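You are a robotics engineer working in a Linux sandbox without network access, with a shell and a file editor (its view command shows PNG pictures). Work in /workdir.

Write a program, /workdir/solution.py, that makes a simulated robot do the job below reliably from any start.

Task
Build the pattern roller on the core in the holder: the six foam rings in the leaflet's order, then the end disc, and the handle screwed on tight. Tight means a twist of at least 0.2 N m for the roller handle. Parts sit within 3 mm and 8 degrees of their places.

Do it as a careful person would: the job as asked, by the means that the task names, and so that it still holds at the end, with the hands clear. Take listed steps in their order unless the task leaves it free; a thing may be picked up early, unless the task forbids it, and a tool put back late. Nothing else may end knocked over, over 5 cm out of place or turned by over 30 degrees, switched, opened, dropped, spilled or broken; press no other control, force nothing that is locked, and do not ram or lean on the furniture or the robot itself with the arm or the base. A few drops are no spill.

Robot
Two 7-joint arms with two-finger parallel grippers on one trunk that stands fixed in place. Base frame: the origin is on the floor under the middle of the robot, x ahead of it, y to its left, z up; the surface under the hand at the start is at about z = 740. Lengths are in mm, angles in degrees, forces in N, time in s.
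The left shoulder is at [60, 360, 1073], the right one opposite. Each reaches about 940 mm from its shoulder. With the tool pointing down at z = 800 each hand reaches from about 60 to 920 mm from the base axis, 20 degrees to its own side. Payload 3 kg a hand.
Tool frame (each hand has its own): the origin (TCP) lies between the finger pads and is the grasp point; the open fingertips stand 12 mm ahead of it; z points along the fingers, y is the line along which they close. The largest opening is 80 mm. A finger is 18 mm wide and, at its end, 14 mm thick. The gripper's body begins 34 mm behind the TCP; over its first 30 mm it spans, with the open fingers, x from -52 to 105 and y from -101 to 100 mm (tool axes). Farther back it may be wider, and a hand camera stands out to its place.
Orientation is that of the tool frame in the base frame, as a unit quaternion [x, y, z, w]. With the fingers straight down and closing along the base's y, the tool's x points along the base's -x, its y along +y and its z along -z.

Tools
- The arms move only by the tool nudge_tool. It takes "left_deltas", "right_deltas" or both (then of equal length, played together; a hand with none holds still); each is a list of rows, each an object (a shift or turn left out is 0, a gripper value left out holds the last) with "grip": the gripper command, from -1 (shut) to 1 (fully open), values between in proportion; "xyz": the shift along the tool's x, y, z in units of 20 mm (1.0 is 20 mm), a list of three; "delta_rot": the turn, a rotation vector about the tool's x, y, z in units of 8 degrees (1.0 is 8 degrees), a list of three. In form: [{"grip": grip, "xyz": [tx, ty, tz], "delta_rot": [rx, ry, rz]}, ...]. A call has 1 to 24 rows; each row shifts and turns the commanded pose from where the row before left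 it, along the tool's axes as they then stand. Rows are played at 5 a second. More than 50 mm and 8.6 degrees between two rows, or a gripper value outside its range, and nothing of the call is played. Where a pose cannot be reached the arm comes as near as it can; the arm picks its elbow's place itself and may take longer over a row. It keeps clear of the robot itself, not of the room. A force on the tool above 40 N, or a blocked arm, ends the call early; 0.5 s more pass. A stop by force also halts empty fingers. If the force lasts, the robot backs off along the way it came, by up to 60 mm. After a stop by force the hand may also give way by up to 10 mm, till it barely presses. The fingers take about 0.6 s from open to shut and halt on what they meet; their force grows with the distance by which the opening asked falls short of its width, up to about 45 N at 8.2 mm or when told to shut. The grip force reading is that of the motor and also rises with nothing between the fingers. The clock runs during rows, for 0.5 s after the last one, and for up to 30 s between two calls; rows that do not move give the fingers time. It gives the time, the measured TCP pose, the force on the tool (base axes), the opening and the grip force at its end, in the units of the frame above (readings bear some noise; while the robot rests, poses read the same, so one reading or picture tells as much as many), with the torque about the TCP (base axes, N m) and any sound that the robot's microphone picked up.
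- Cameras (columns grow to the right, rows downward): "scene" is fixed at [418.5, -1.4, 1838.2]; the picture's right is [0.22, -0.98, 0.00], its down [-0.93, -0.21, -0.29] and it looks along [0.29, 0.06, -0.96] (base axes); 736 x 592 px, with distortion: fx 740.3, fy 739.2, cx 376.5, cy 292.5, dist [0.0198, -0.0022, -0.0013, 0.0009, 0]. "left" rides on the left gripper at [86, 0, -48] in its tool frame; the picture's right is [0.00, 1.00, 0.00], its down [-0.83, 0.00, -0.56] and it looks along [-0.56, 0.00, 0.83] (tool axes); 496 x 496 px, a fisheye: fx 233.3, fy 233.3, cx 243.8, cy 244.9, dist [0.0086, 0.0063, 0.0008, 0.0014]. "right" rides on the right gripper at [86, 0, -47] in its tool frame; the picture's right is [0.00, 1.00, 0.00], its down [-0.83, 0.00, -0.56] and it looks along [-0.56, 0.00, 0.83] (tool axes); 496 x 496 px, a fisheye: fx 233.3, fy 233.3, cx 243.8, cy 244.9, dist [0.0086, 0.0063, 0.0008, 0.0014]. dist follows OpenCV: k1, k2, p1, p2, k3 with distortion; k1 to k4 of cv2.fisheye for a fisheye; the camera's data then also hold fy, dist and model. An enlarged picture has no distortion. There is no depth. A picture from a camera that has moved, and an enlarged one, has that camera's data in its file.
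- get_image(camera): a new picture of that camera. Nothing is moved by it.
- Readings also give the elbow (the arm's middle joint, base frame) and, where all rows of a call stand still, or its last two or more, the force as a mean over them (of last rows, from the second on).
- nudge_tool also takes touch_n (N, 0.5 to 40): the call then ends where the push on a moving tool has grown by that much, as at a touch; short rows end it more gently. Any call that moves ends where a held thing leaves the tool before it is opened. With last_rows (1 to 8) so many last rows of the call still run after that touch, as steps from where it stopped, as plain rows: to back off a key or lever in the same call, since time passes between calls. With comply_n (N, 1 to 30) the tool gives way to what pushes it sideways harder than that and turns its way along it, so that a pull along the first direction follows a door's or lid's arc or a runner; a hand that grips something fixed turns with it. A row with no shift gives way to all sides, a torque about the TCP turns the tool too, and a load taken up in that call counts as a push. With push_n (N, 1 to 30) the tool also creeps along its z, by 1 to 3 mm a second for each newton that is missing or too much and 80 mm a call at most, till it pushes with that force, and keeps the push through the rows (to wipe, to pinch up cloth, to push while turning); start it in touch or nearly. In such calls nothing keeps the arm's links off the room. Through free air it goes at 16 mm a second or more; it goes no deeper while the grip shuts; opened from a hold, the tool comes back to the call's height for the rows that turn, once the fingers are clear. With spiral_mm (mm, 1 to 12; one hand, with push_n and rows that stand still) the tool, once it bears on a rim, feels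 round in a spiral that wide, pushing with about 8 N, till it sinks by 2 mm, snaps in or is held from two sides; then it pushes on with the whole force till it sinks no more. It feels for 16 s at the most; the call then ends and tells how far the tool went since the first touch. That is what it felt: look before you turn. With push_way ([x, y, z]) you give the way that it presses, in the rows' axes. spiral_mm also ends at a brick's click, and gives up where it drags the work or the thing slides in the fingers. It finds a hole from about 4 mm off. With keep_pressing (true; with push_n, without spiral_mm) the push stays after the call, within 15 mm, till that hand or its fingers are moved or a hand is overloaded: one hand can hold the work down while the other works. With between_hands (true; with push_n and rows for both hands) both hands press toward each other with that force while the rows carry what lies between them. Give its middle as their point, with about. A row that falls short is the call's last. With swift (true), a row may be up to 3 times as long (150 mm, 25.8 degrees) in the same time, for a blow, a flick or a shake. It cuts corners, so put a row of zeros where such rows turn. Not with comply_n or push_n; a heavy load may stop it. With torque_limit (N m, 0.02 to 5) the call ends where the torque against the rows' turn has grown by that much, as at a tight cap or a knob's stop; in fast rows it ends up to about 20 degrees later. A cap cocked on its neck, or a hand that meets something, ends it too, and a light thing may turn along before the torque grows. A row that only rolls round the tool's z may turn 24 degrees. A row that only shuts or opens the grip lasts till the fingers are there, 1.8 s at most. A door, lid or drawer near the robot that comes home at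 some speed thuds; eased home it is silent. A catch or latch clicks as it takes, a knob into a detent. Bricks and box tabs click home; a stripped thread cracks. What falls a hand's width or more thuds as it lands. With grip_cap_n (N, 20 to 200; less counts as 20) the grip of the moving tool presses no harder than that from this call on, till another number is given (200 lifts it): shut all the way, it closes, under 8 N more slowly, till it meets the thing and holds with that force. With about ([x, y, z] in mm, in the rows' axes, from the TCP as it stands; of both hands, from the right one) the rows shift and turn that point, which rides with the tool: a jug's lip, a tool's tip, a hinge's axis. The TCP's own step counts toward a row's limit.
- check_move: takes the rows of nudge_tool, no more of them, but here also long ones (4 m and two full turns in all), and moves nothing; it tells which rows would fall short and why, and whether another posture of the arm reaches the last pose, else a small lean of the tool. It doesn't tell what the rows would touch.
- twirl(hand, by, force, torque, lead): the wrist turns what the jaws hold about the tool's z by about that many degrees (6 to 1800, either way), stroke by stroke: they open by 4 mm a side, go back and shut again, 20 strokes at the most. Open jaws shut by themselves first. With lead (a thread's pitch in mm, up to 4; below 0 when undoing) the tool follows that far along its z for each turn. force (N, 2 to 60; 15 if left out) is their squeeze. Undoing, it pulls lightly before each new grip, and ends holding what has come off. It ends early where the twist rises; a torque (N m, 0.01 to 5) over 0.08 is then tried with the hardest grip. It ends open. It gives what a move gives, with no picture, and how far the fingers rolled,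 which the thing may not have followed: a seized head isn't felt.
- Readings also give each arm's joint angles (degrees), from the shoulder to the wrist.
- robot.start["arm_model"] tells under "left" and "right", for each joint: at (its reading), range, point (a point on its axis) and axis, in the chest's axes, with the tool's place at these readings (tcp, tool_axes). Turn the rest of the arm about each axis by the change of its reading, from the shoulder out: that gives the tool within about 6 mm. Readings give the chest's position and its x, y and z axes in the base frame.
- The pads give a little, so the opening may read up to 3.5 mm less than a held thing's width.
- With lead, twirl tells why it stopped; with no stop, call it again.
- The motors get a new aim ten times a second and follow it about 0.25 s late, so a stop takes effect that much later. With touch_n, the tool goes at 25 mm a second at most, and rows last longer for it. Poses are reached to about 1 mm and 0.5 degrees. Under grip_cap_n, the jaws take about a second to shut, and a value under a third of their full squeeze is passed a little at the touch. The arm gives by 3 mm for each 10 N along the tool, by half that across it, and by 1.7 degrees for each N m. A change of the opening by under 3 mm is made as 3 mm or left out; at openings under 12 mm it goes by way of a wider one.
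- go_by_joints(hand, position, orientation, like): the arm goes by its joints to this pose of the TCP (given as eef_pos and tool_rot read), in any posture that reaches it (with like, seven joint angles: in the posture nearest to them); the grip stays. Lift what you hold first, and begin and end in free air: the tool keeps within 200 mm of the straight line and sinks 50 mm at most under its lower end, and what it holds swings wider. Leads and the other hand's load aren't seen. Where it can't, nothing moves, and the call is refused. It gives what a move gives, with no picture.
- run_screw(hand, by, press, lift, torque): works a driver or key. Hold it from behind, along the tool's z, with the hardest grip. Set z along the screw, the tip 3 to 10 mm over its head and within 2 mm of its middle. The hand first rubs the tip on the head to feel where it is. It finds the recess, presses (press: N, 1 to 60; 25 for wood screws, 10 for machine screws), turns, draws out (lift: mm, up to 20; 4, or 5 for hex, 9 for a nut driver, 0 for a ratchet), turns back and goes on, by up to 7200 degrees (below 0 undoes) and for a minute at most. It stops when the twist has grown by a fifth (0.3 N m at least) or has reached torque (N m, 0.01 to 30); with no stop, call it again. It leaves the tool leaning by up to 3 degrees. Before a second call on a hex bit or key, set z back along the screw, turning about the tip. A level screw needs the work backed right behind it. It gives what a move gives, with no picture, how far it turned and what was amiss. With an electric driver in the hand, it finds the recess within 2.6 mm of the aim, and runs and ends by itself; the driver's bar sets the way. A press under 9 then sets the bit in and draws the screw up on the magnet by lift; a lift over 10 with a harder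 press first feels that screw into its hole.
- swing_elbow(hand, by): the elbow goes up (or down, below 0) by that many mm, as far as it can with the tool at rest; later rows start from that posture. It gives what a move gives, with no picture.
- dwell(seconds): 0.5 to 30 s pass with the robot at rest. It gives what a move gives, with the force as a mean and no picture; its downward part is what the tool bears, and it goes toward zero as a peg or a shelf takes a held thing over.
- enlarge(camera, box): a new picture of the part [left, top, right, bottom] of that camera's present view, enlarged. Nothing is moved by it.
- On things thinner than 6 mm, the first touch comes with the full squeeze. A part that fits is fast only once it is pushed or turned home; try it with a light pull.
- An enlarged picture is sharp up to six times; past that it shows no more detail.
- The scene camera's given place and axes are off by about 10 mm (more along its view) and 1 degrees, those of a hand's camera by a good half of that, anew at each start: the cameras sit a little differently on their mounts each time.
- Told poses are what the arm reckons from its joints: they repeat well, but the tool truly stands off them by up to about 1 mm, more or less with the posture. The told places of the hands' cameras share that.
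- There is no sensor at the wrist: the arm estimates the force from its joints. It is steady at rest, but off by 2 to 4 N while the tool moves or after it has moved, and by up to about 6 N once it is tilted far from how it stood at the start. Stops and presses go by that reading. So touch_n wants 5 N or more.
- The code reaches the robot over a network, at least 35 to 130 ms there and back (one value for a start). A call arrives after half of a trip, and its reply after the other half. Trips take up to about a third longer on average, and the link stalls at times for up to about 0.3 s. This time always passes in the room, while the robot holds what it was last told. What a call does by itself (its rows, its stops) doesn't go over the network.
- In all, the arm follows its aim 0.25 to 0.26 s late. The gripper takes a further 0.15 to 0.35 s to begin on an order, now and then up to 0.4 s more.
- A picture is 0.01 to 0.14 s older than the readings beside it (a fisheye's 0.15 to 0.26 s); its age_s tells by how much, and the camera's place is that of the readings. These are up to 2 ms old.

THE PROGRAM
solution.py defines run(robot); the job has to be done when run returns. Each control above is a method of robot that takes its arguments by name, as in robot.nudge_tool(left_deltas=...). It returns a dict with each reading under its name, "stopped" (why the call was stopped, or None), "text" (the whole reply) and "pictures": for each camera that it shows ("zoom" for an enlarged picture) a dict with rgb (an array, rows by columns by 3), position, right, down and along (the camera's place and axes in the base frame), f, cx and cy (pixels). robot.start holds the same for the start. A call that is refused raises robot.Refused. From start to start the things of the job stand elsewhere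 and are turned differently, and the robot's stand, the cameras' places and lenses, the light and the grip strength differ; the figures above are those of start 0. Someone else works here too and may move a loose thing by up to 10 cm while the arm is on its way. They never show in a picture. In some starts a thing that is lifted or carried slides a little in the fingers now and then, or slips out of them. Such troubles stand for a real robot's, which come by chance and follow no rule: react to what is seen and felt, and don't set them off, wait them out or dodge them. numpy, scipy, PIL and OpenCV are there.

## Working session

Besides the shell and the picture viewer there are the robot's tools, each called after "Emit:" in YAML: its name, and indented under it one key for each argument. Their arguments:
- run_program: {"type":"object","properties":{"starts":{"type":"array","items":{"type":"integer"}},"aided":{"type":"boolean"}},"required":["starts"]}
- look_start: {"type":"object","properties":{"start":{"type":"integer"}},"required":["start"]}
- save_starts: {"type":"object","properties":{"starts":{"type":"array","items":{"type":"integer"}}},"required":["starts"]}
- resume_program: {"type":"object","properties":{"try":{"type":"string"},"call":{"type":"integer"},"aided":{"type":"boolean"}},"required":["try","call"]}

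Start 0 reads:
clock: 0.0
left_eef_pos: [540.9, 256.6, 1105.1]
left_tool_rot: [0.0, 1.0, 0.0, 0.0]
left_contact_force: [0.0, 0.0, 0.0]
left_ft_torque: [0.0, 0.0, 0.0]
left_finger_gap: 79.9
left_gripper_force: 0.0
left_joint angles: [6.2, -11.0, 5.6, 125.9, 1.2, 65.2, 11.2]
left_elbow: [79.1, 350.0, 1399.1]
right_eef_pos: [535.8, -261.2, 1109.0]
right_tool_rot: [0.0, 1.0, 0.0, 0.0]
right_contact_force: [0.0, 0.0, 0.0]
right_ft_torque: [0.0, 0.0, 0.0]
right_finger_gap: 79.9
right_gripper_force: 0.0
right_joint angles: [6.6, -12.2, 4.8, 126.6, 1.1, 65.6, 10.9]
right_elbow: [73.0, -351.9, 1398.9]
chest position: [-0.1, 0.0, 1073.1]
chest axes: [[1.0, -0.0002, 0.0], [0.0002, 1.0, 0.0], [0.0, 0.0, 1.0]]
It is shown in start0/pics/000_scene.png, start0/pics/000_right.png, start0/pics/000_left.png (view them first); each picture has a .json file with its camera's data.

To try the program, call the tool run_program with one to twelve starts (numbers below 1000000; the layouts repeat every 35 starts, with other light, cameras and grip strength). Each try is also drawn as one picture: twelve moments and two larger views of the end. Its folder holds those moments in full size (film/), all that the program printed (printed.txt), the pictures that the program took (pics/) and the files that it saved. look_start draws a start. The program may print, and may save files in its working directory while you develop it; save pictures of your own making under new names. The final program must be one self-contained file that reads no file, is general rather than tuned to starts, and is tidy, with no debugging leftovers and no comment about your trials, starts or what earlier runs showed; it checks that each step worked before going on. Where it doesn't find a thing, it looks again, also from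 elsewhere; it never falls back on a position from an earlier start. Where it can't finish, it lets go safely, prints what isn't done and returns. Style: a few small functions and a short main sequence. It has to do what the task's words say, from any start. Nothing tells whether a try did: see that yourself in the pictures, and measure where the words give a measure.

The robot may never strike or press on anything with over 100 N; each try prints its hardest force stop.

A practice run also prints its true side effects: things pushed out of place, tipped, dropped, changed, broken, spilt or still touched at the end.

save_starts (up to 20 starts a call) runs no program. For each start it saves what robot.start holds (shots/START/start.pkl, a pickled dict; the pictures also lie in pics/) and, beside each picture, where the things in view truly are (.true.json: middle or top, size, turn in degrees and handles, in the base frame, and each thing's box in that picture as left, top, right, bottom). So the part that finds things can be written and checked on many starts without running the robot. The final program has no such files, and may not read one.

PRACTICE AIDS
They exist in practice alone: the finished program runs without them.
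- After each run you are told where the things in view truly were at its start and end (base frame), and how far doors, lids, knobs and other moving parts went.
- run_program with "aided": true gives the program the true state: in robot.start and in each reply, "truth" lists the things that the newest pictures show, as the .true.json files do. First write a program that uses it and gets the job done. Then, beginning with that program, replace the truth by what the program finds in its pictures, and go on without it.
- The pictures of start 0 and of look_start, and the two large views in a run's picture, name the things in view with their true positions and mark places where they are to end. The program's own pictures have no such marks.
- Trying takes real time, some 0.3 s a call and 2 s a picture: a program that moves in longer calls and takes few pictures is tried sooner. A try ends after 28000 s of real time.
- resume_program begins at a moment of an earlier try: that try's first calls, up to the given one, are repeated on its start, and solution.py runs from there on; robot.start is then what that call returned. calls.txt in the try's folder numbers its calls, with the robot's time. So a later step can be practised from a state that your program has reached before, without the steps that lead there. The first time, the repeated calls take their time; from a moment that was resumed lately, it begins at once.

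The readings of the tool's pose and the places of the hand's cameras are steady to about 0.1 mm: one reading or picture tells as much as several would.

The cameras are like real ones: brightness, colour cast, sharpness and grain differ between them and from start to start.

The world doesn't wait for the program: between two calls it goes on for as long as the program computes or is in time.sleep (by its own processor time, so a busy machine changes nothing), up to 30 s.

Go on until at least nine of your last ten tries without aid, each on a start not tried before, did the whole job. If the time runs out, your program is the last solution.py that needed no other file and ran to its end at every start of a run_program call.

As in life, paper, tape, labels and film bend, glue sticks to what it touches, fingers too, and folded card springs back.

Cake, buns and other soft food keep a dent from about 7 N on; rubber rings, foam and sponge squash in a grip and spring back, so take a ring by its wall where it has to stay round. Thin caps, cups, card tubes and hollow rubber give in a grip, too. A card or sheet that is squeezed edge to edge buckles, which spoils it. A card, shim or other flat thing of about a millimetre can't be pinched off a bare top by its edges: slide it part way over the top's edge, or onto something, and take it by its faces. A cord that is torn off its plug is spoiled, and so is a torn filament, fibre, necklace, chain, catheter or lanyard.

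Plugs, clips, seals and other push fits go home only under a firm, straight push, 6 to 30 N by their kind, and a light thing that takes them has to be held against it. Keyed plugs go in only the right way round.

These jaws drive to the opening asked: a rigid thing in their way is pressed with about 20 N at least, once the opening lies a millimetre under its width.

```bash
cd /workdir; ls -laR . | head -50; cat start0/pics/*.json; nproc; free -g; python3 -c "import numpy, scipy, cv2, PIL; print(numpy.__version__, scipy.__version__, cv2.__version__, PIL.__version__)"; python3 --version
```

```text
.:
total 16
drwxr-xr-x  4 agent agent 4096 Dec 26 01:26 .
drwxr-xr-x 22 root  root  4096 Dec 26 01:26 ..
drwxr-xr-x  2 agent agent 4096 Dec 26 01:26 pics
drwxr-xr-x  3 agent agent 4096 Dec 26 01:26 start0

./pics:
total 8
drwxr-xr-x 2 agent agent 4096 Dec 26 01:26 .
drwxr-xr-x 4 agent agent 4096 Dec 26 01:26 ..

./start0:
total 12
drwxr-xr-x 3 agent agent 4096 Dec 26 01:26 .
drwxr-xr-x 4 agent agent 4096 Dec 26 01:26 ..
drwxr-xr-x 2 agent agent 4096 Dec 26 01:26 pics

./start0/pics:
total 1212
drwxr-xr-x 2 agent agent   4096 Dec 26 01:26 .
drwxr-xr-x 3 agent agent   4096 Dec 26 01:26 ..
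-rw-r--r-- 1 agent agent    265 Jan  1  1970 000_left.json
-rw-r--r-- 1 agent agent 279714 Jan  1  1970 000_left.png
-rw-r--r-- 1 agent agent    270 Jan  1  1970 000_right.json
-rw-r--r-- 1 agent agent 336937 Jan  1  1970 000_right.png
-rw-r--r-- 1 agent agent    274 Jan  1  1970 000_scene.json
-rw-r--r-- 1 agent agent 595241 Jan  1  1970 000_scene.png
{"position": [456.0, 256.2, 1152.5], "right": [-0.0005, 1.0, -0.0], "down": [0.8282, 0.0004, 0.5604], "along": [0.5604, 0.0003, -0.8282], "f": 233.3, "cx": 243.8, "cy": 244.9, "fy": 233.3, "dist": [0.0086, 0.0063, 0.0008, 0.0014], "model": "fisheye", "age_s": 0.17}{"position": [450.2, -261.7, 1155.4], "right": [-0.0005, 1.0, -0.0002], "down": [0.8278, 0.0005, 0.5611], "along": [0.5611, 0.0001, -0.8278], "f": 233.3, "cx": 243.8, "cy": 244.9, "fy": 233.3, "dist": [0.0086, 0.0063, 0.0008, 0.0014], "model": "fisheye", "age_s": 0.238}{"position": [418.5, -1.4, 1838.2], "right": [0.2191, -0.9757, 0.0], "down": [-0.9325, -0.2094, -0.2943], "along": [0.2872, 0.0645, -0.9557], "f": 740.3, "cx": 376.5, "cy": 292.5, "fy": 739.2, "dist": [0.0198, -0.0022, -0.0013, 0.0009, 0], "model": "radial", "age_s": 0.032}2
               total        used        free      shared  buff/cache   available
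Mem:               3           0           3           0           0           3
Swap:              0           0           0
2.3.5 1.16.1 4.12.0 12.3.0
Python 3.13.15
```

View /workdir/start0/pics/000_scene.png

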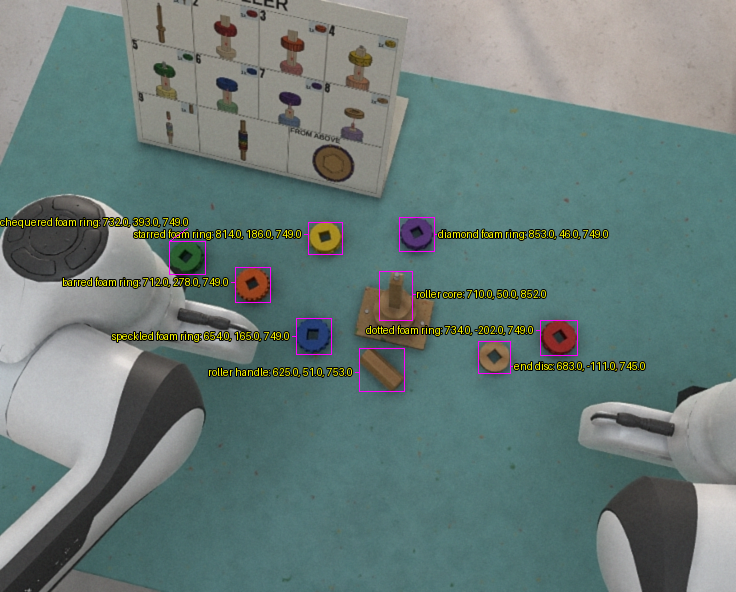

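View /workdir/start0/pics/000_right.png

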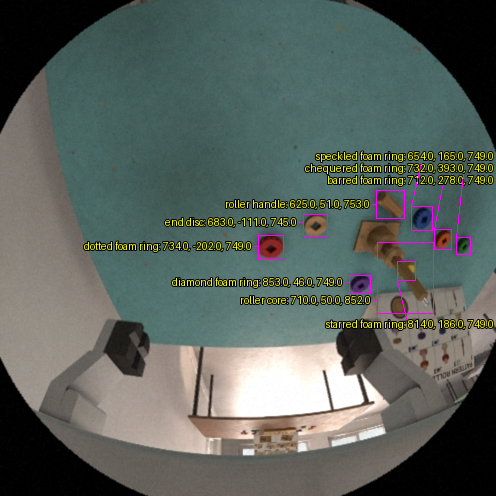

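View /workdir/start0/pics/000_left.png

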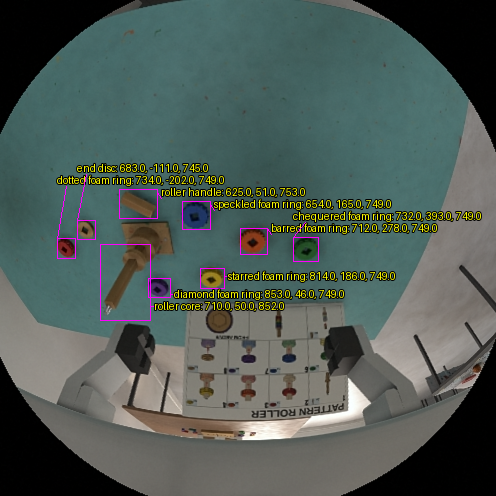

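Emit:
save_starts:
  starts: [0,1,2,3,4,5,6,7,8,9,10,11,12,13,14,15,16,17,18,19]

```text
shots/0: start.pkl, pics/000_scene.true.json, pics/000_right.true.json, pics/000_left.true.json
shots/1: start.pkl, pics/000_scene.true.json, pics/000_right.true.json, pics/000_left.true.json
shots/2: start.pkl, pics/000_scene.true.json, pics/000_right.true.json, pics/000_left.true.json
shots/3: start.pkl, pics/000_scene.true.json, pics/000_right.true.json, pics/000_left.true.json
shots/4: start.pkl, pics/000_scene.true.json, pics/000_right.true.json, pics/000_left.true.json
shots/5: start.pkl, pics/000_scene.true.json, pics/000_right.true.json, pics/000_left.true.json
shots/6: start.pkl, pics/000_scene.true.json, pics/000_right.true.json, pics/000_left.true.json
shots/7: start.pkl, pics/000_scene.true.json, pics/000_right.true.json, pics/000_left.true.json
shots/8: start.pkl, pics/000_scene.true.json, pics/000_right.true.json, pics/000_left.true.json
shots/9: start.pkl, pics/000_scene.true.json, pics/000_right.true.json, pics/000_left.true.json
shots/10: start.pkl, pics/000_scene.true.json, pics/000_right.true.json, pics/000_left.true.json
shots/11: start.pkl, pics/000_scene.true.json, pics/000_right.true.json, pics/000_left.true.json
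shots/12: start.pkl, pics/000_scene.true.json, pics/000_right.true.json, pics/000_left.true.json
shots/13: start.pkl, pics/000_scene.true.json, pics/000_right.true.json, pics/000_left.true.json
shots/14: start.pkl, pics/000_scene.true.json, pics/000_right.true.json, pics/000_left.true.json
shots/15: start.pkl, pics/000_scene.true.json, pics/000_right.true.json, pics/000_left.true.json
shots/16: start.pkl, pics/000_scene.true.json, pics/000_right.true.json, pics/000_left.true.json
shots/17: start.pkl, pics/000_scene.true.json, pics/000_right.true.json, pics/000_left.true.json
shots/18: start.pkl, pics/000_scene.true.json, pics/000_right.true.json, pics/000_left.true.json
shots/19: start.pkl, pics/000_scene.true.json, pics/000_right.true.json, pics/000_left.true.json
```

Emit:
look_start:
  start: 1

```text
clock: 0.0
left_eef_pos: [564.0, 360.3, 1074.9]
left_tool_rot: [0.001, 1.0, 0.0, 0.0]
left_contact_force: [0.0, 0.0, 0.0]
left_ft_torque: [0.0, 0.0, 0.0]
left_finger_gap: 79.9
left_gripper_force: 0.1
left_joint angles: [-1.8, -7.5, 1.7, 126.7, 0.2, 60.8, -0.3]
left_elbow: [101.0, 358.9, 1397.0]
right_eef_pos: [582.8, -145.4, 1110.3]
right_tool_rot: [0.0, 1.0, 0.0, 0.0]
right_contact_force: [0.0, 0.0, 0.0]
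right_ft_torque: [0.0, 0.0, 0.0]
right_finger_gap: 79.9
right_gripper_force: 0.0
right_joint angles: [18.3, 1.5, 4.1, 110.8, -0.1, 67.7, 22.4]
right_elbow: [144.1, -325.9, 1386.9]
chest position: [-0.0, 0.0, 1073.1]
chest axes: [[1.0, -0.0002, 0.0], [0.0002, 1.0, 0.0], [0.0, 0.0, 1.0]]
pictures: runs/002_start1/pics/000_scene.png, runs/002_start1/pics/000_right.png, runs/002_start1/pics/000_left.png
```

Emit:
save_starts:
  starts: [20,21,22,23,24,25,26,27,28,29,30,31,32,33,34]

```text
shots/20: start.pkl, pics/000_scene.true.json, pics/000_right.true.json, pics/000_left.true.json
shots/21: start.pkl, pics/000_scene.true.json, pics/000_right.true.json, pics/000_left.true.json
shots/22: start.pkl, pics/000_scene.true.json, pics/000_right.true.json, pics/000_left.true.json
shots/23: start.pkl, pics/000_scene.true.json, pics/000_right.true.json, pics/000_left.true.json
shots/24: start.pkl, pics/000_scene.true.json, pics/000_right.true.json, pics/000_left.true.json
shots/25: start.pkl, pics/000_scene.true.json, pics/000_right.true.json, pics/000_left.true.json
shots/26: start.pkl, pics/000_scene.true.json, pics/000_right.true.json, pics/000_left.true.json
shots/27: start.pkl, pics/000_scene.true.json, pics/000_right.true.json, pics/000_left.true.json
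shots/28: start.pkl, pics/000_scene.true.json, pics/000_right.true.json, pics/000_left.true.json
shots/29: start.pkl, pics/000_scene.true.json, pics/000_right.true.json, pics/000_left.true.json
shots/30: start.pkl, pics/000_scene.true.json, pics/000_right.true.json, pics/000_left.true.json
shots/31: start.pkl, pics/000_scene.true.json, pics/000_right.true.json, pics/000_left.true.json
shots/32: start.pkl, pics/000_scene.true.json, pics/000_right.true.json, pics/000_left.true.json
shots/33: start.pkl, pics/000_scene.true.json, pics/000_right.true.json, pics/000_left.true.json
shots/34: start.pkl, pics/000_scene.true.json, pics/000_right.true.json, pics/000_left.true.json
```

```bash
cd /workdir; ls shots/0 shots/0/pics; cat shots/0/pics/000_scene.true.json; python3 -c "
import pickle
d=pickle.load(open('shots/0/start.pkl','rb'))
for k,v in d.items():
    if k=='pictures':
        for c,p in v.items(): print(c,{a:(b if a!='rgb' else b.shape) for a,b in p.items()})
    else: print(k,repr(v))
"
```

```text
shots/0:
pics
start.pkl

shots/0/pics:
000_left.json
000_left.png
000_left.true.json
000_right.json
000_right.png
000_right.true.json
000_scene.json
000_scene.png
000_scene.true.json
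{"time_s": 0.0, "things": [{"name": "dotted foam ring", "centre": [734.0, -202.0, 749.0], "size": [53.0, 53.0, 18.0], "yaw": -44.0, "tilt": 0, "foot_top_z": [740.0, 758.0], "box": [540, 320, 577, 355]}, {"name": "barred foam ring", "centre": [712.0, 278.0, 749.0], "size": [53.0, 53.0, 18.0], "yaw": -137.0, "tilt": 0, "foot_top_z": [740.0, 758.0], "box": [235, 267, 270, 302]}, {"name": "starred foam ring", "centre": [814.0, 186.0, 749.0], "size": [53.0, 53.0, 18.0], "yaw": -151.0, "tilt": 0, "foot_top_z": [740.0, 758.0], "box": [308, 222, 342, 254]}, {"name": "chequered foam ring", "centre": [732.0, 393.0, 749.0], "size": [53.0, 53.0, 18.0], "yaw": 155.0, "tilt": 0, "foot_top_z": [740.0, 758.0], "box": [169, 241, 205, 274]}, {"name": "speckled foam ring", "centre": [654.0, 165.0, 749.0], "size": [53.0, 53.0, 18.0], "yaw": -80.0, "tilt": 0, "foot_top_z": [740.0, 758.0], "box": [296, 318, 331, 354]}, {"name": "diamond foam ring", "centre": [853.0, 46.0, 749.0], "size": [53.0, 53.0, 18.0], "yaw": 41.0, "tilt": 0, "foot_top_z": [740.0, 758.0], "box": [399, 217, 434, 251]}, {"name": "end disc", "centre": [683.0, -111.0, 745.0], "size": [47.0, 47.0, 10.0], "yaw": 142.0, "tilt": 0, "foot_top_z": [740.0, 750.0], "box": [478, 341, 510, 373]}, {"name": "roller handle", "centre": [625.0, 51.0, 753.0], "size": [26.0, 30.0, 70.0], "yaw": -120.0, "tilt": 90, "foot_top_z": [740.0, 766.0], "box": [359, 348, 404, 391]}, {"name": "roller core", "centre": [710.0, 50.0, 852.0], "size": [47.0, 47.0, 209.0], "yaw": -90.0, "tilt": 0, "foot_top_z": [748.0, 957.0], "box": [379, 271, 412, 320]}]}stopped None
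text 'clock: 0.0\nleft_eef_pos: [540.9, 256.6, 1105.1]\nleft_tool_rot: [0.0, 1.0, 0.0, 0.0]\nleft_contact_force: [0.0, 0.0, 0.0]\nleft_ft_torque: [0.0, 0.0, 0.0]\nleft_finger_gap: 79.9\nleft_gripper_force: 0.0\nleft_joint angles: [6.2, -11.0, 5.6, 125.9, 1.2, 65.2, 11.2]\nleft_elbow: [79.1, 350.0, 1399.1]\nright_eef_pos: [535.8, -261.2, 1109.0]\nright_tool_rot: [0.0, 1.0, 0.0, 0.0]\nright_contact_force: [0.0, 0.0, 0.0]\nright_ft_torque: [0.0, 0.0, 0.0]\nright_finger_gap: 79.9\nright_gripper_force: 0.0\nright_joint angles: [6.6, -12.2, 4.8, 126.6, 1.1, 65.6, 10.9]\nright_elbow: [73.0, -351.9, 1398.9]\nchest position: [-0.1, 0.0, 1073.1]\nchest axes: [[1.0, -0.0002, 0.0], [0.0002, 1.0, 0.0], [0.0, 0.0, 1.0]]'
clock 0.0
left_eef_pos [540.9, 256.6, 1105.1]
left_tool_rot [0.0, 1.0, 0.0, 0.0]
left_contact_force [0.0, 0.0, 0.0]
left_ft_torque [0.0, 0.0, 0.0]
left_finger_gap 79.9
left_gripper_force 0.0
left_joint angles [6.2, -11.0, 5.6, 125.9, 1.2, 65.2, 11.2]
left_elbow [79.1, 350.0, 1399.1]
right_eef_pos [535.8, -261.2, 1109.0]
right_tool_rot [0.0, 1.0, 0.0, 0.0]
right_contact_force [0.0, 0.0, 0.0]
right_ft_torque [0.0, 0.0, 0.0]
right_finger_gap 79.9
right_gripper_force 0.0
right_joint angles [6.6, -12.2, 4.8, 126.6, 1.1, 65.6, 10.9]
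right_elbow [73.0, -351.9, 1398.9]
chest position [-0.1, 0.0, 1073.1]
chest axes [[1.0, -0.0002, 0.0], [0.0002, 1.0, 0.0], [0.0, 0.0, 1.0]]
scene {'position': array([ 4.1850e+02, -1.4000e+00,  1.8382e+03]), 'right': array([ 0.2191, -0.9757,  0.    ]), 'down': array([-0.9325, -0.2094, -0.2943]), 'along': array([ 0.2872,  0.0645, -0.9557]), 'f': 740.3, 'cx': 376.5, 'cy': 292.5, 'fy': 739.2, 'dist': array([ 0.0198, -0.0022, -0.0013,  0.0009,  0.    ]), 'model': 'radial', 'age_s': 0.032, 'rgb': (592, 736, 3)}
right {'position': array([ 450.2, -261.7, 1155.4]), 'right': array([-5.e-04,  1.e+00, -2.e-04]), 'down': array([8.278e-01, 5.000e-04, 5.611e-01]), 'along': array([ 5.611e-01,  1.000e-04, -8.278e-01]), 'f': 233.3, 'cx': 243.8, 'cy': 244.9, 'fy': 233.3, 'dist': array([0.0086, 0.0063, 0.0008, 0.0014]), 'model': 'fisheye', 'age_s': 0.238, 'rgb': (496, 496, 3)}
left {'position': array([ 456. ,  256.2, 1152.5]), 'right': array([-5.e-04,  1.e+00, -0.e+00]), 'down': array([8.282e-01, 4.000e-04, 5.604e-01]), 'along': array([ 5.604e-01,  3.000e-04, -8.282e-01]), 'f': 233.3, 'cx': 243.8, 'cy': 244.9, 'fy': 233.3, 'dist': array([0.0086, 0.0063, 0.0008, 0.0014]), 'model': 'fisheye', 'age_s': 0.17, 'rgb': (496, 496, 3)}
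arm_model {'left': {'at': [6.23, -11.04, 5.57, 125.87, 1.19, 65.16, 11.22], 'range': [[-164.0, 164.0], [-99.0, 99.0], [-164.0, 164.0], [6.0, 174.0], [-164.0, 164.0], [-33.0, 179.0], [-209.0, 119.0]], 'point': [[60.0, 360.0, 0.0], [60.0, 360.0, 0.0], [-0.2, 366.6, 310.1], [79.1, 349.9, 325.9], [454.5, 273.7, 239.2], [454.5, 273.7, 239.2], [540.8, 256.6, 132.1]], 'axis': [[0.0, 0.0, -1.0], [0.1086, 0.9941, 0.0], [0.1904, -0.0208, -0.9815], [0.2028, 0.979, 0.0186], [-0.8899, 0.1764, 0.4207], [0.1943, 0.9809, -0.0003], [0.0006, 0.0002, 1.0]], 'slides': [False, False, False, False, False, False, False], 'tcp': [540.7, 256.6, 32.1], 'tool_axes': [[-1.0, -0.0002, 0.0006], [-0.0002, 1.0, -0.0002], [-0.0006, -0.0002, -1.0]]}, 'right': {'at': [6.64, -12.19, 4.8, 126.55, 1.09, 65.59, 10.88], 'range': [[-164.0, 164.0], [-99.0, 99.0], [-164.0, 164.0], [6.0, 174.0], [-164.0, 164.0], [-33.0, 179.0], [-209.0, 119.0]], 'point': [[60.0, -360.0, 0.0], [60.0, -360.0, 0.0], [-6.3, -367.7, 308.9], [72.7, -351.6, 326.2], [449.3, -277.6, 242.7], [449.3, -277.6, 242.7], [535.8, -261.0, 135.8]], 'axis': [[0.0, 0.0, 1.0], [-0.1157, 0.9933, 0.0], [-0.2098, -0.0244, 0.9774], [-0.1965, 0.9804, -0.0177], [0.8944, 0.1718, -0.4131], [-0.1888, 0.982, -0.0003], [0.0003, -0.0003, -1.0]], 'slides': [False, False, False, False, False, False, False], 'tcp': [535.8, -261.1, 35.8], 'tool_axes': [[-1.0, -0.0001, -0.0003], [-0.0001, 1.0, -0.0003], [0.0003, -0.0003, -1.0]]}}
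```

View /workdir/runs/002_start1/pics/000_scene.png

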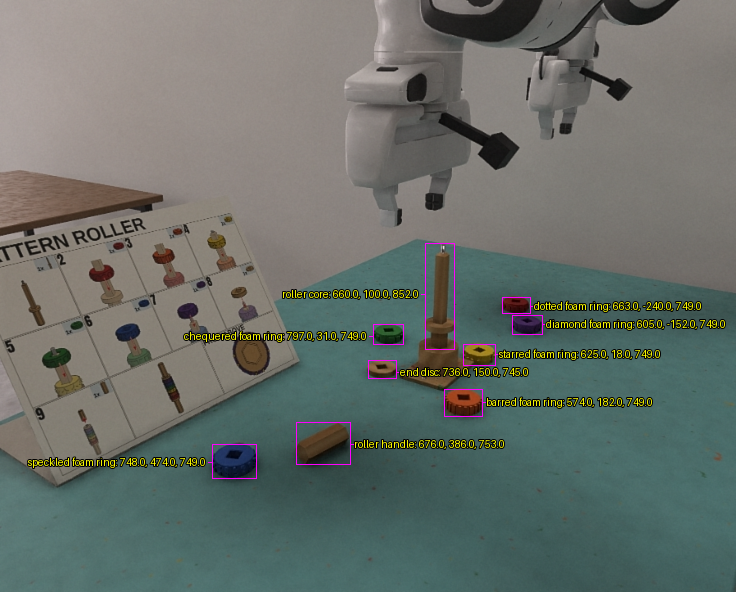

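```bash
cd /workdir; mkdir -p tmp; cat > tmp/mont.py <<'E'
import pickle, numpy as np, cv2, json
for g in range(0,35,9):
    ims=[]
    for s in range(g,min(g+9,35)):
        d=pickle.load(open(f'shots/{s}/start.pkl','rb'))
        im=d['pictures']['scene']['rgb'][:,:,::-1].copy()
        im=cv2.resize(im,(640,515),interpolation=cv2.INTER_AREA)
        cv2.putText(im,str(s),(5,30),0,1,(0,255,255),2)
        ims.append(im)
    while len(ims)<9: ims.append(ims[0]*0)
    cv2.imwrite(f'tmp/m{g}.png',np.vstack([np.hstack(ims[i:i+3]) for i in (0,3,6)]))
for s in range(35):
    d=pickle.load(open(f'shots/{s}/start.pkl','rb'))
    T={}
    for c in ('scene','left','right'):
        for t in json.load(open(f'shots/{s}/pics/000_{c}.true.json'))['things']: T[t['name']]=t
    p=d['pictures']['scene']
    print(s,p['position'],p['rgb'].shape,d['left_eef_pos'],d['right_eef_pos'])
    print('    ',' '.join(f"{k.split()[0][:3]+k.split()[1][:1]}:{int(t['centre'][0])},{int(t['centre'][1])},{int(t['centre'][2])},y{int(t['yaw'])}"+(f"t{t['tilt']}" if t['tilt'] else '') for k,t in sorted(T.items())))
E
python3 tmp/mont.py
```

```text
0 [ 4.1850e+02 -1.4000e+00  1.8382e+03] (592, 736, 3) [540.9, 256.6, 1105.1] [535.8, -261.2, 1109.0]
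     barf:712,278,749,y-137 chef:732,393,749,y155 diaf:853,46,749,y41 dotf:734,-202,749,y-44 endd:683,-111,745,y142 rolc:710,50,852,y-90 rolh:625,51,753,y-120t90 spef:654,165,749,y-80 staf:814,186,749,y-151
1 [ 229.4  968.5 1223.9] (592, 736, 3) [564.0, 360.3, 1074.9] [582.8, -145.4, 1110.3]
     barf:574,182,749,y122 chef:797,31,749,y-48 diaf:605,-152,749,y151 dotf:663,-240,749,y-162 endd:736,150,745,y-134 rolc:660,100,852,y-90 rolh:676,386,753,y79t90 spef:748,474,749,y23 staf:625,18,749,y79
2 [ 467.8  694.9 1682.1] (592, 736, 3) [429.2, 361.8, 1089.0] [576.9, -152.9, 1132.8]
     barf:795,-4,749,y28 chef:562,38,749,y-78 diaf:756,-278,749,y-78 dotf:631,-75,749,y-167 endd:629,193,745,y1 rolc:660,50,852,y-90 rolh:781,261,753,y-149t90 spef:568,333,749,y-87 staf:768,172,749,y-76
3 [ 318.4  949.6 1557.8] (592, 736, 3) [519.0, 271.5, 1149.8] [566.1, -174.9, 1161.0]
     barf:727,-22,749,y-150 chef:745,373,749,y48 diaf:632,-187,749,y95 dotf:553,168,749,y-175 endd:494,-115,745,y100 rolc:660,150,852,y-90 rolh:659,259,753,y-98t90 spef:469,140,749,y-35 staf:785,67,749,y27
4 [ 215.3  778.  1514.3] (592, 736, 3) [546.6, 234.5, 1104.0] [624.1, -275.1, 1100.6]
     barf:677,257,749,y-172 chef:770,243,749,y14 diaf:671,-35,749,y-102 dotf:552,-149,749,y156 endd:836,25,745,y165 rolc:660,50,852,y-90 rolh:609,187,753,y102t90 spef:655,411,749,y-118 staf:670,-185,749,y-169
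5 [-117.8 1082.3 1602.7] (592, 736, 3) [466.2, 261.5, 1160.4] [571.8, -230.4, 1103.1]
     barf:747,139,749,y173 chef:569,154,749,y-131 diaf:629,-125,749,y-151 dotf:694,-15,749,y84 endd:771,-112,745,y111 rolc:660,100,852,y-90 rolh:830,178,753,y-69t90 spef:533,252,749,y-88 staf:600,-18,749,y-90
6 [-323.9 1212.7 1977.7] (592, 736, 3) [521.1, 357.7, 1114.8] [516.1, -159.6, 1142.8]
     barf:721,-24,749,y24 chef:593,403,749,y-66 diaf:716,-123,749,y-6 dotf:719,63,749,y163 endd:818,90,745,y-98 rolc:710,150,852,y-90 rolh:768,244,753,y140t90 spef:576,157,749,y153 staf:570,-101,749,y-79
7 [ -25.2  934.5 1769.3] (592, 736, 3) [664.4, 157.5, 1063.6] [616.3, -329.0, 1094.3]
     barf:799,74,749,y-128 chef:683,355,749,y-137 diaf:817,-138,749,y-8 dotf:518,43,749,y50 endd:708,-225,745,y41 patr:962,333,873,y-91 rolc:660,0,852,y-90 rolh:578,248,753,y124t90 spef:564,-97,749,y-151 staf:764,-46,749,y103
8 [ 505.2  837.  1496.3] (592, 736, 3) [503.3, 246.4, 1141.0] [571.8, -182.3, 1099.2]
     barf:763,-169,749,y25 chef:565,32,749,y-153 diaf:621,-154,749,y177 dotf:650,-254,749,y-47 endd:804,-65,745,y-29 rolc:710,50,852,y-90 rolh:791,170,753,y-47t90 spef:746,292,749,y110 staf:827,78,749,y101
9 [ 369.8  773.2 1523.2] (592, 736, 3) [680.4, 144.6, 1141.8] [582.7, -305.6, 1142.3]
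     barf:614,-126,749,y-130 chef:796,-102,749,y-112 diaf:921,-234,749,y-112 dotf:741,91,749,y-102 endd:615,-311,745,y81 rolc:710,0,852,y-90 rolh:755,221,753,y-165t90 spef:649,106,749,y-161 staf:648,-210,749,y-173
10 [ 391.7  157.2 1822.3] (592, 736, 3) [537.6, 413.5, 1059.4] [513.0, -98.6, 1119.9]
     barf:715,269,749,y57 chef:746,175,749,y63 diaf:675,-147,749,y154 dotf:575,42,749,y-51 endd:670,-41,745,y-38 rolc:660,100,852,y-90 rolh:591,189,753,y178t90 spef:782,416,749,y-99 staf:768,57,749,y-10
11 [ 224.5 1040.2 1799.5] (592, 736, 3) [675.2, 173.6, 1157.5] [557.2, -338.2, 1069.6]
     barf:814,-17,749,y-63 chef:575,138,749,y-13 diaf:765,-179,749,y99 dotf:522,-283,749,y14 endd:619,-30,745,y126 patr:913,329,873,y-103 rolc:710,-50,852,y-90 rolh:521,-16,753,y3t90 spef:719,248,749,y108 staf:678,-253,749,y-73
12 [ 305.7  871.3 1556.1] (592, 736, 3) [531.2, 298.6, 1137.4] [661.0, -159.9, 1074.7]
     barf:667,262,749,y48 chef:796,81,749,y-92 diaf:747,-186,749,y101 dotf:518,-213,749,y-169 endd:598,91,745,y152 rolc:710,100,852,y-90 rolh:680,182,753,y0t90 spef:570,257,749,y-41 staf:782,248,749,y-65
13 [ 149.5  729.2 1548.2] (592, 736, 3) [584.5, 369.8, 1128.2] [519.7, -196.0, 1137.7]
     barf:676,406,749,y-12 chef:565,55,749,y-2 diaf:497,-169,749,y-11 dotf:625,-82,749,y157 endd:678,190,745,y-48 patr:914,383,873,y-86 rolc:660,50,852,y-90 rolh:693,302,753,y117t90 spef:530,248,749,y-91 staf:786,41,749,y8
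14 [ 465.1  916.4 1489.5] (592, 736, 3) [413.6, 586.7, 1118.1] [544.6, -425.5, 1082.5]
     barf:756,218,749,y155 chef:768,-44,749,y-39 diaf:590,-282,749,y168 dotf:644,-395,749,y-72 endd:682,-255,745,y-140 rolh:787,105,753,y171t90 spef:589,153,749,y26 staf:630,-87,749,y133
15 [ 320.2 1034.  1738.3] (592, 736, 3) [666.8, 183.6, 1125.6] [625.5, -277.9, 1157.5]
     barf:748,283,749,y-84 chef:833,229,749,y124 diaf:800,96,749,y87 dotf:792,-106,749,y42 endd:668,-160,745,y-97 rolc:710,50,852,y-90 rolh:662,203,753,y-86t90 spef:537,128,749,y-123 staf:519,-206,749,y162
16 [ 464.4 -689.3 1577.3] (592, 736, 3) [585.5, 202.2, 1162.2] [474.3, -331.9, 1074.8]
     barf:704,-198,749,y164 chef:727,-51,749,y-92 diaf:438,-285,749,y169 dotf:890,-254,749,y-51 endd:564,-277,745,y40 rolc:660,-100,852,y-90 rolh:576,83,753,y106t90 spef:678,221,749,y-134 staf:493,-23,749,y175
17 [ 960.9  612.  1445.1] (592, 736, 3) [503.9, 236.2, 1154.8] [598.3, -177.9, 1165.7]
     barf:578,-101,749,y-157 chef:720,-200,749,y-89 diaf:835,127,749,y70 dotf:634,142,749,y-78 endd:586,14,745,y171 patr:370,-197,873,y90 rolc:690,50,852,y90 rolh:719,-346,753,y57t90 spef:536,96,749,y154 staf:754,-95,749,y-44
18 [1376.3 -907.2 1913. ] (592, 736, 3) [605.5, 127.5, 1104.6] [474.9, -272.1, 1093.3]
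     barf:549,-71,749,y56 chef:712,-66,749,y-2 diaf:633,54,749,y-166 dotf:849,-252,749,y-90 endd:796,18,745,y-13 patr:397,-454,873,y85 rolc:690,-150,852,y90 rolh:699,-259,753,y63t90 spef:602,-173,749,y65 staf:591,217,749,y-123
19 [ -26.5 1171.7 2040.4] (592, 736, 3) [645.2, 176.2, 1077.8] [482.5, -297.1, 1103.9]
     barf:548,27,749,y98 chef:580,-77,749,y100 diaf:710,-255,749,y37 dotf:525,-166,749,y-143 endd:670,-117,745,y-71 patr:966,259,873,y-90 rolc:660,0,852,y-90 rolh:535,247,753,y144t90 spef:647,126,749,y-37 staf:861,-29,749,y-149
20 [  55.5   27.2 2148.4] (592, 736, 3) [446.6, 260.5, 1156.5] [665.6, -202.7, 1082.8]
     barf:437,97,749,y-145 chef:725,280,749,y-44 diaf:697,-122,749,y-111 dotf:844,-182,749,y68 endd:660,187,745,y-25 rolc:660,0,852,y-90 rolh:546,74,753,y74t90 spef:496,223,749,y74 staf:575,-42,749,y-140
21 [ 441.4  913.7 1456.5] (592, 736, 3) [573.8, 265.7, 1107.7] [676.6, -154.0, 1127.5]
     barf:762,324,749,y65 chef:517,383,749,y-176 diaf:751,16,749,y-134 dotf:664,-17,749,y11 endd:791,-149,745,y57 rolc:660,150,852,y-90 rolh:667,273,753,y11t90 spef:739,131,749,y-117 staf:543,178,749,y-88
22 [ 279.7 1238.3 1715.9] (592, 736, 3) [480.9, 378.6, 1099.0] [407.6, -51.5, 1077.8]
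     barf:805,210,749,y137 chef:610,476,749,y93 diaf:696,79,749,y131 dotf:511,-47,749,y-131 endd:893,142,745,y-107 rolc:660,200,852,y-90 rolh:664,359,753,y95t90 spef:555,166,749,y-134 staf:462,151,749,y143
23 [ 346.5  712.4 1410.9] (592, 736, 3) [611.3, 182.9, 1158.9] [504.3, -398.5, 1106.2]
     barf:508,118,749,y38 chef:584,261,749,y6 diaf:731,-99,749,y158 dotf:615,-285,749,y90 endd:599,43,745,y63 rolc:660,-50,852,y-90 rolh:817,-69,753,y38t90 spef:581,-101,749,y-33 staf:679,-196,749,y-121
24 [ 331.7  915.  1610.3] (592, 736, 3) [554.6, 255.6, 1124.7] [642.2, -164.3, 1113.9]
     barf:682,392,749,y-61 chef:665,-56,749,y167 diaf:658,-136,749,y-11 dotf:797,-147,749,y-89 endd:521,-12,745,y93 rolc:660,100,852,y-90 rolh:670,252,753,y-38t90 spef:514,182,749,y-4 staf:753,147,749,y71
25 [ 443.6  988.  1427.3] (592, 736, 3) [530.0, 326.8, 1111.9] [646.2, -177.4, 1121.5]
     barf:725,548,749,y-26 chef:623,482,749,y108 diaf:895,145,749,y-30 dotf:673,-96,749,y163 endd:602,194,745,y-30 rolc:710,150,852,y-90 rolh:509,360,753,y54t90 spef:732,328,749,y-173 staf:545,102,749,y6
26 [ 385.3  822.4 1402.5] (592, 736, 3) [549.8, 277.7, 1133.6] [600.8, -206.1, 1101.7]
     barf:867,-19,749,y-73 chef:728,268,749,y-148 diaf:611,-262,749,y14 dotf:702,-43,749,y155 endd:672,-179,745,y-9 rolc:710,50,852,y-90 rolh:821,-100,753,y177t90 spef:577,107,749,y71 staf:790,142,749,y45
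27 [ 461.9  891.5 1470.7] (592, 736, 3) [560.5, 147.7, 1088.2] [452.7, -340.7, 1091.5]
     barf:547,34,749,y94 chef:522,215,749,y60 diaf:769,-42,749,y-40 dotf:602,-153,749,y-56 endd:466,-17,745,y107 rolc:660,-50,852,y-90 rolh:671,208,753,y-153t90 spef:723,-176,749,y84 staf:445,-206,749,y-91
28 [ 251.9  703.7 1541.9] (592, 736, 3) [332.8, 44.3, 1144.5] [428.2, -332.5, 1112.7]
     barf:622,315,749,y-140 chef:840,-23,749,y-136 diaf:509,71,749,y123 dotf:750,-57,749,y-30 endd:835,-184,745,y-146 rolh:641,164,753,y-75t90 spef:602,-150,749,y-103 staf:701,-250,749,y69
29 [ -24.7 1424.3 1894.5] (592, 736, 3) [526.1, 239.2, 1143.5] [554.8, -160.4, 1126.3]
     barf:862,311,749,y-15 chef:684,82,749,y-76 diaf:840,13,749,y1 dotf:742,-41,749,y121 endd:530,-80,745,y133 rolc:760,50,852,y-90 rolh:837,211,753,y11t90 spef:736,336,749,y145 staf:789,-172,749,y177
30 [ -84.3 1425.9 1903.7] (592, 736, 3) [490.6, 472.5, 1061.5] [407.2, -51.4, 1080.4]
     barf:759,-2,749,y-99 chef:700,341,749,y-17 diaf:695,-206,749,y-14 dotf:770,204,749,y72 endd:628,80,745,y106 rolc:710,100,852,y-90 rolh:675,247,753,y-111t90 spef:683,452,749,y119 staf:552,182,749,y-86
31 [ 197.5  992.7 1847.8] (592, 736, 3) [572.7, 189.3, 1152.9] [557.2, -262.0, 1143.4]
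     barf:829,259,749,y15 chef:656,285,749,y-162 diaf:748,-138,749,y165 dotf:706,-36,749,y111 endd:471,-73,745,y156 rolc:710,50,852,y-90 rolh:617,145,753,y44t90 spef:844,-52,749,y-109 staf:585,9,749,y-96
32 [ 306.7  847.7 1488.4] (592, 736, 3) [639.6, 282.8, 1123.0] [582.9, -213.8, 1095.7]
     barf:714,188,749,y63 chef:648,447,749,y-69 diaf:799,29,749,y-136 dotf:516,-92,749,y97 endd:609,-219,745,y131 rolc:710,100,852,y-90 rolh:552,106,753,y-26t90 spef:806,316,749,y-39 staf:847,205,749,y-7
33 [ 334.6  939.2 1595.9] (592, 736, 3) [437.7, 286.1, 1155.5] [593.6, -131.4, 1058.9]
     barf:739,258,749,y120 chef:563,264,749,y145 diaf:506,106,749,y-35 dotf:611,151,749,y0 endd:493,-70,745,y-54 rolc:710,150,852,y-90 rolh:634,400,753,y-46t90 spef:712,23,749,y174 staf:606,75,749,y-78
34 [ 248.3  844.6 1465.4] (592, 736, 3) [460.6, 241.7, 1075.6] [573.0, -160.9, 1123.3]
     barf:679,-43,749,y105 chef:753,329,749,y-43 diaf:538,122,749,y28 dotf:837,-173,749,y-105 endd:484,-43,745,y138 rolc:660,50,852,y-90 rolh:430,243,753,y-177t90 spef:792,184,749,y93 staf:677,142,749,y81
```

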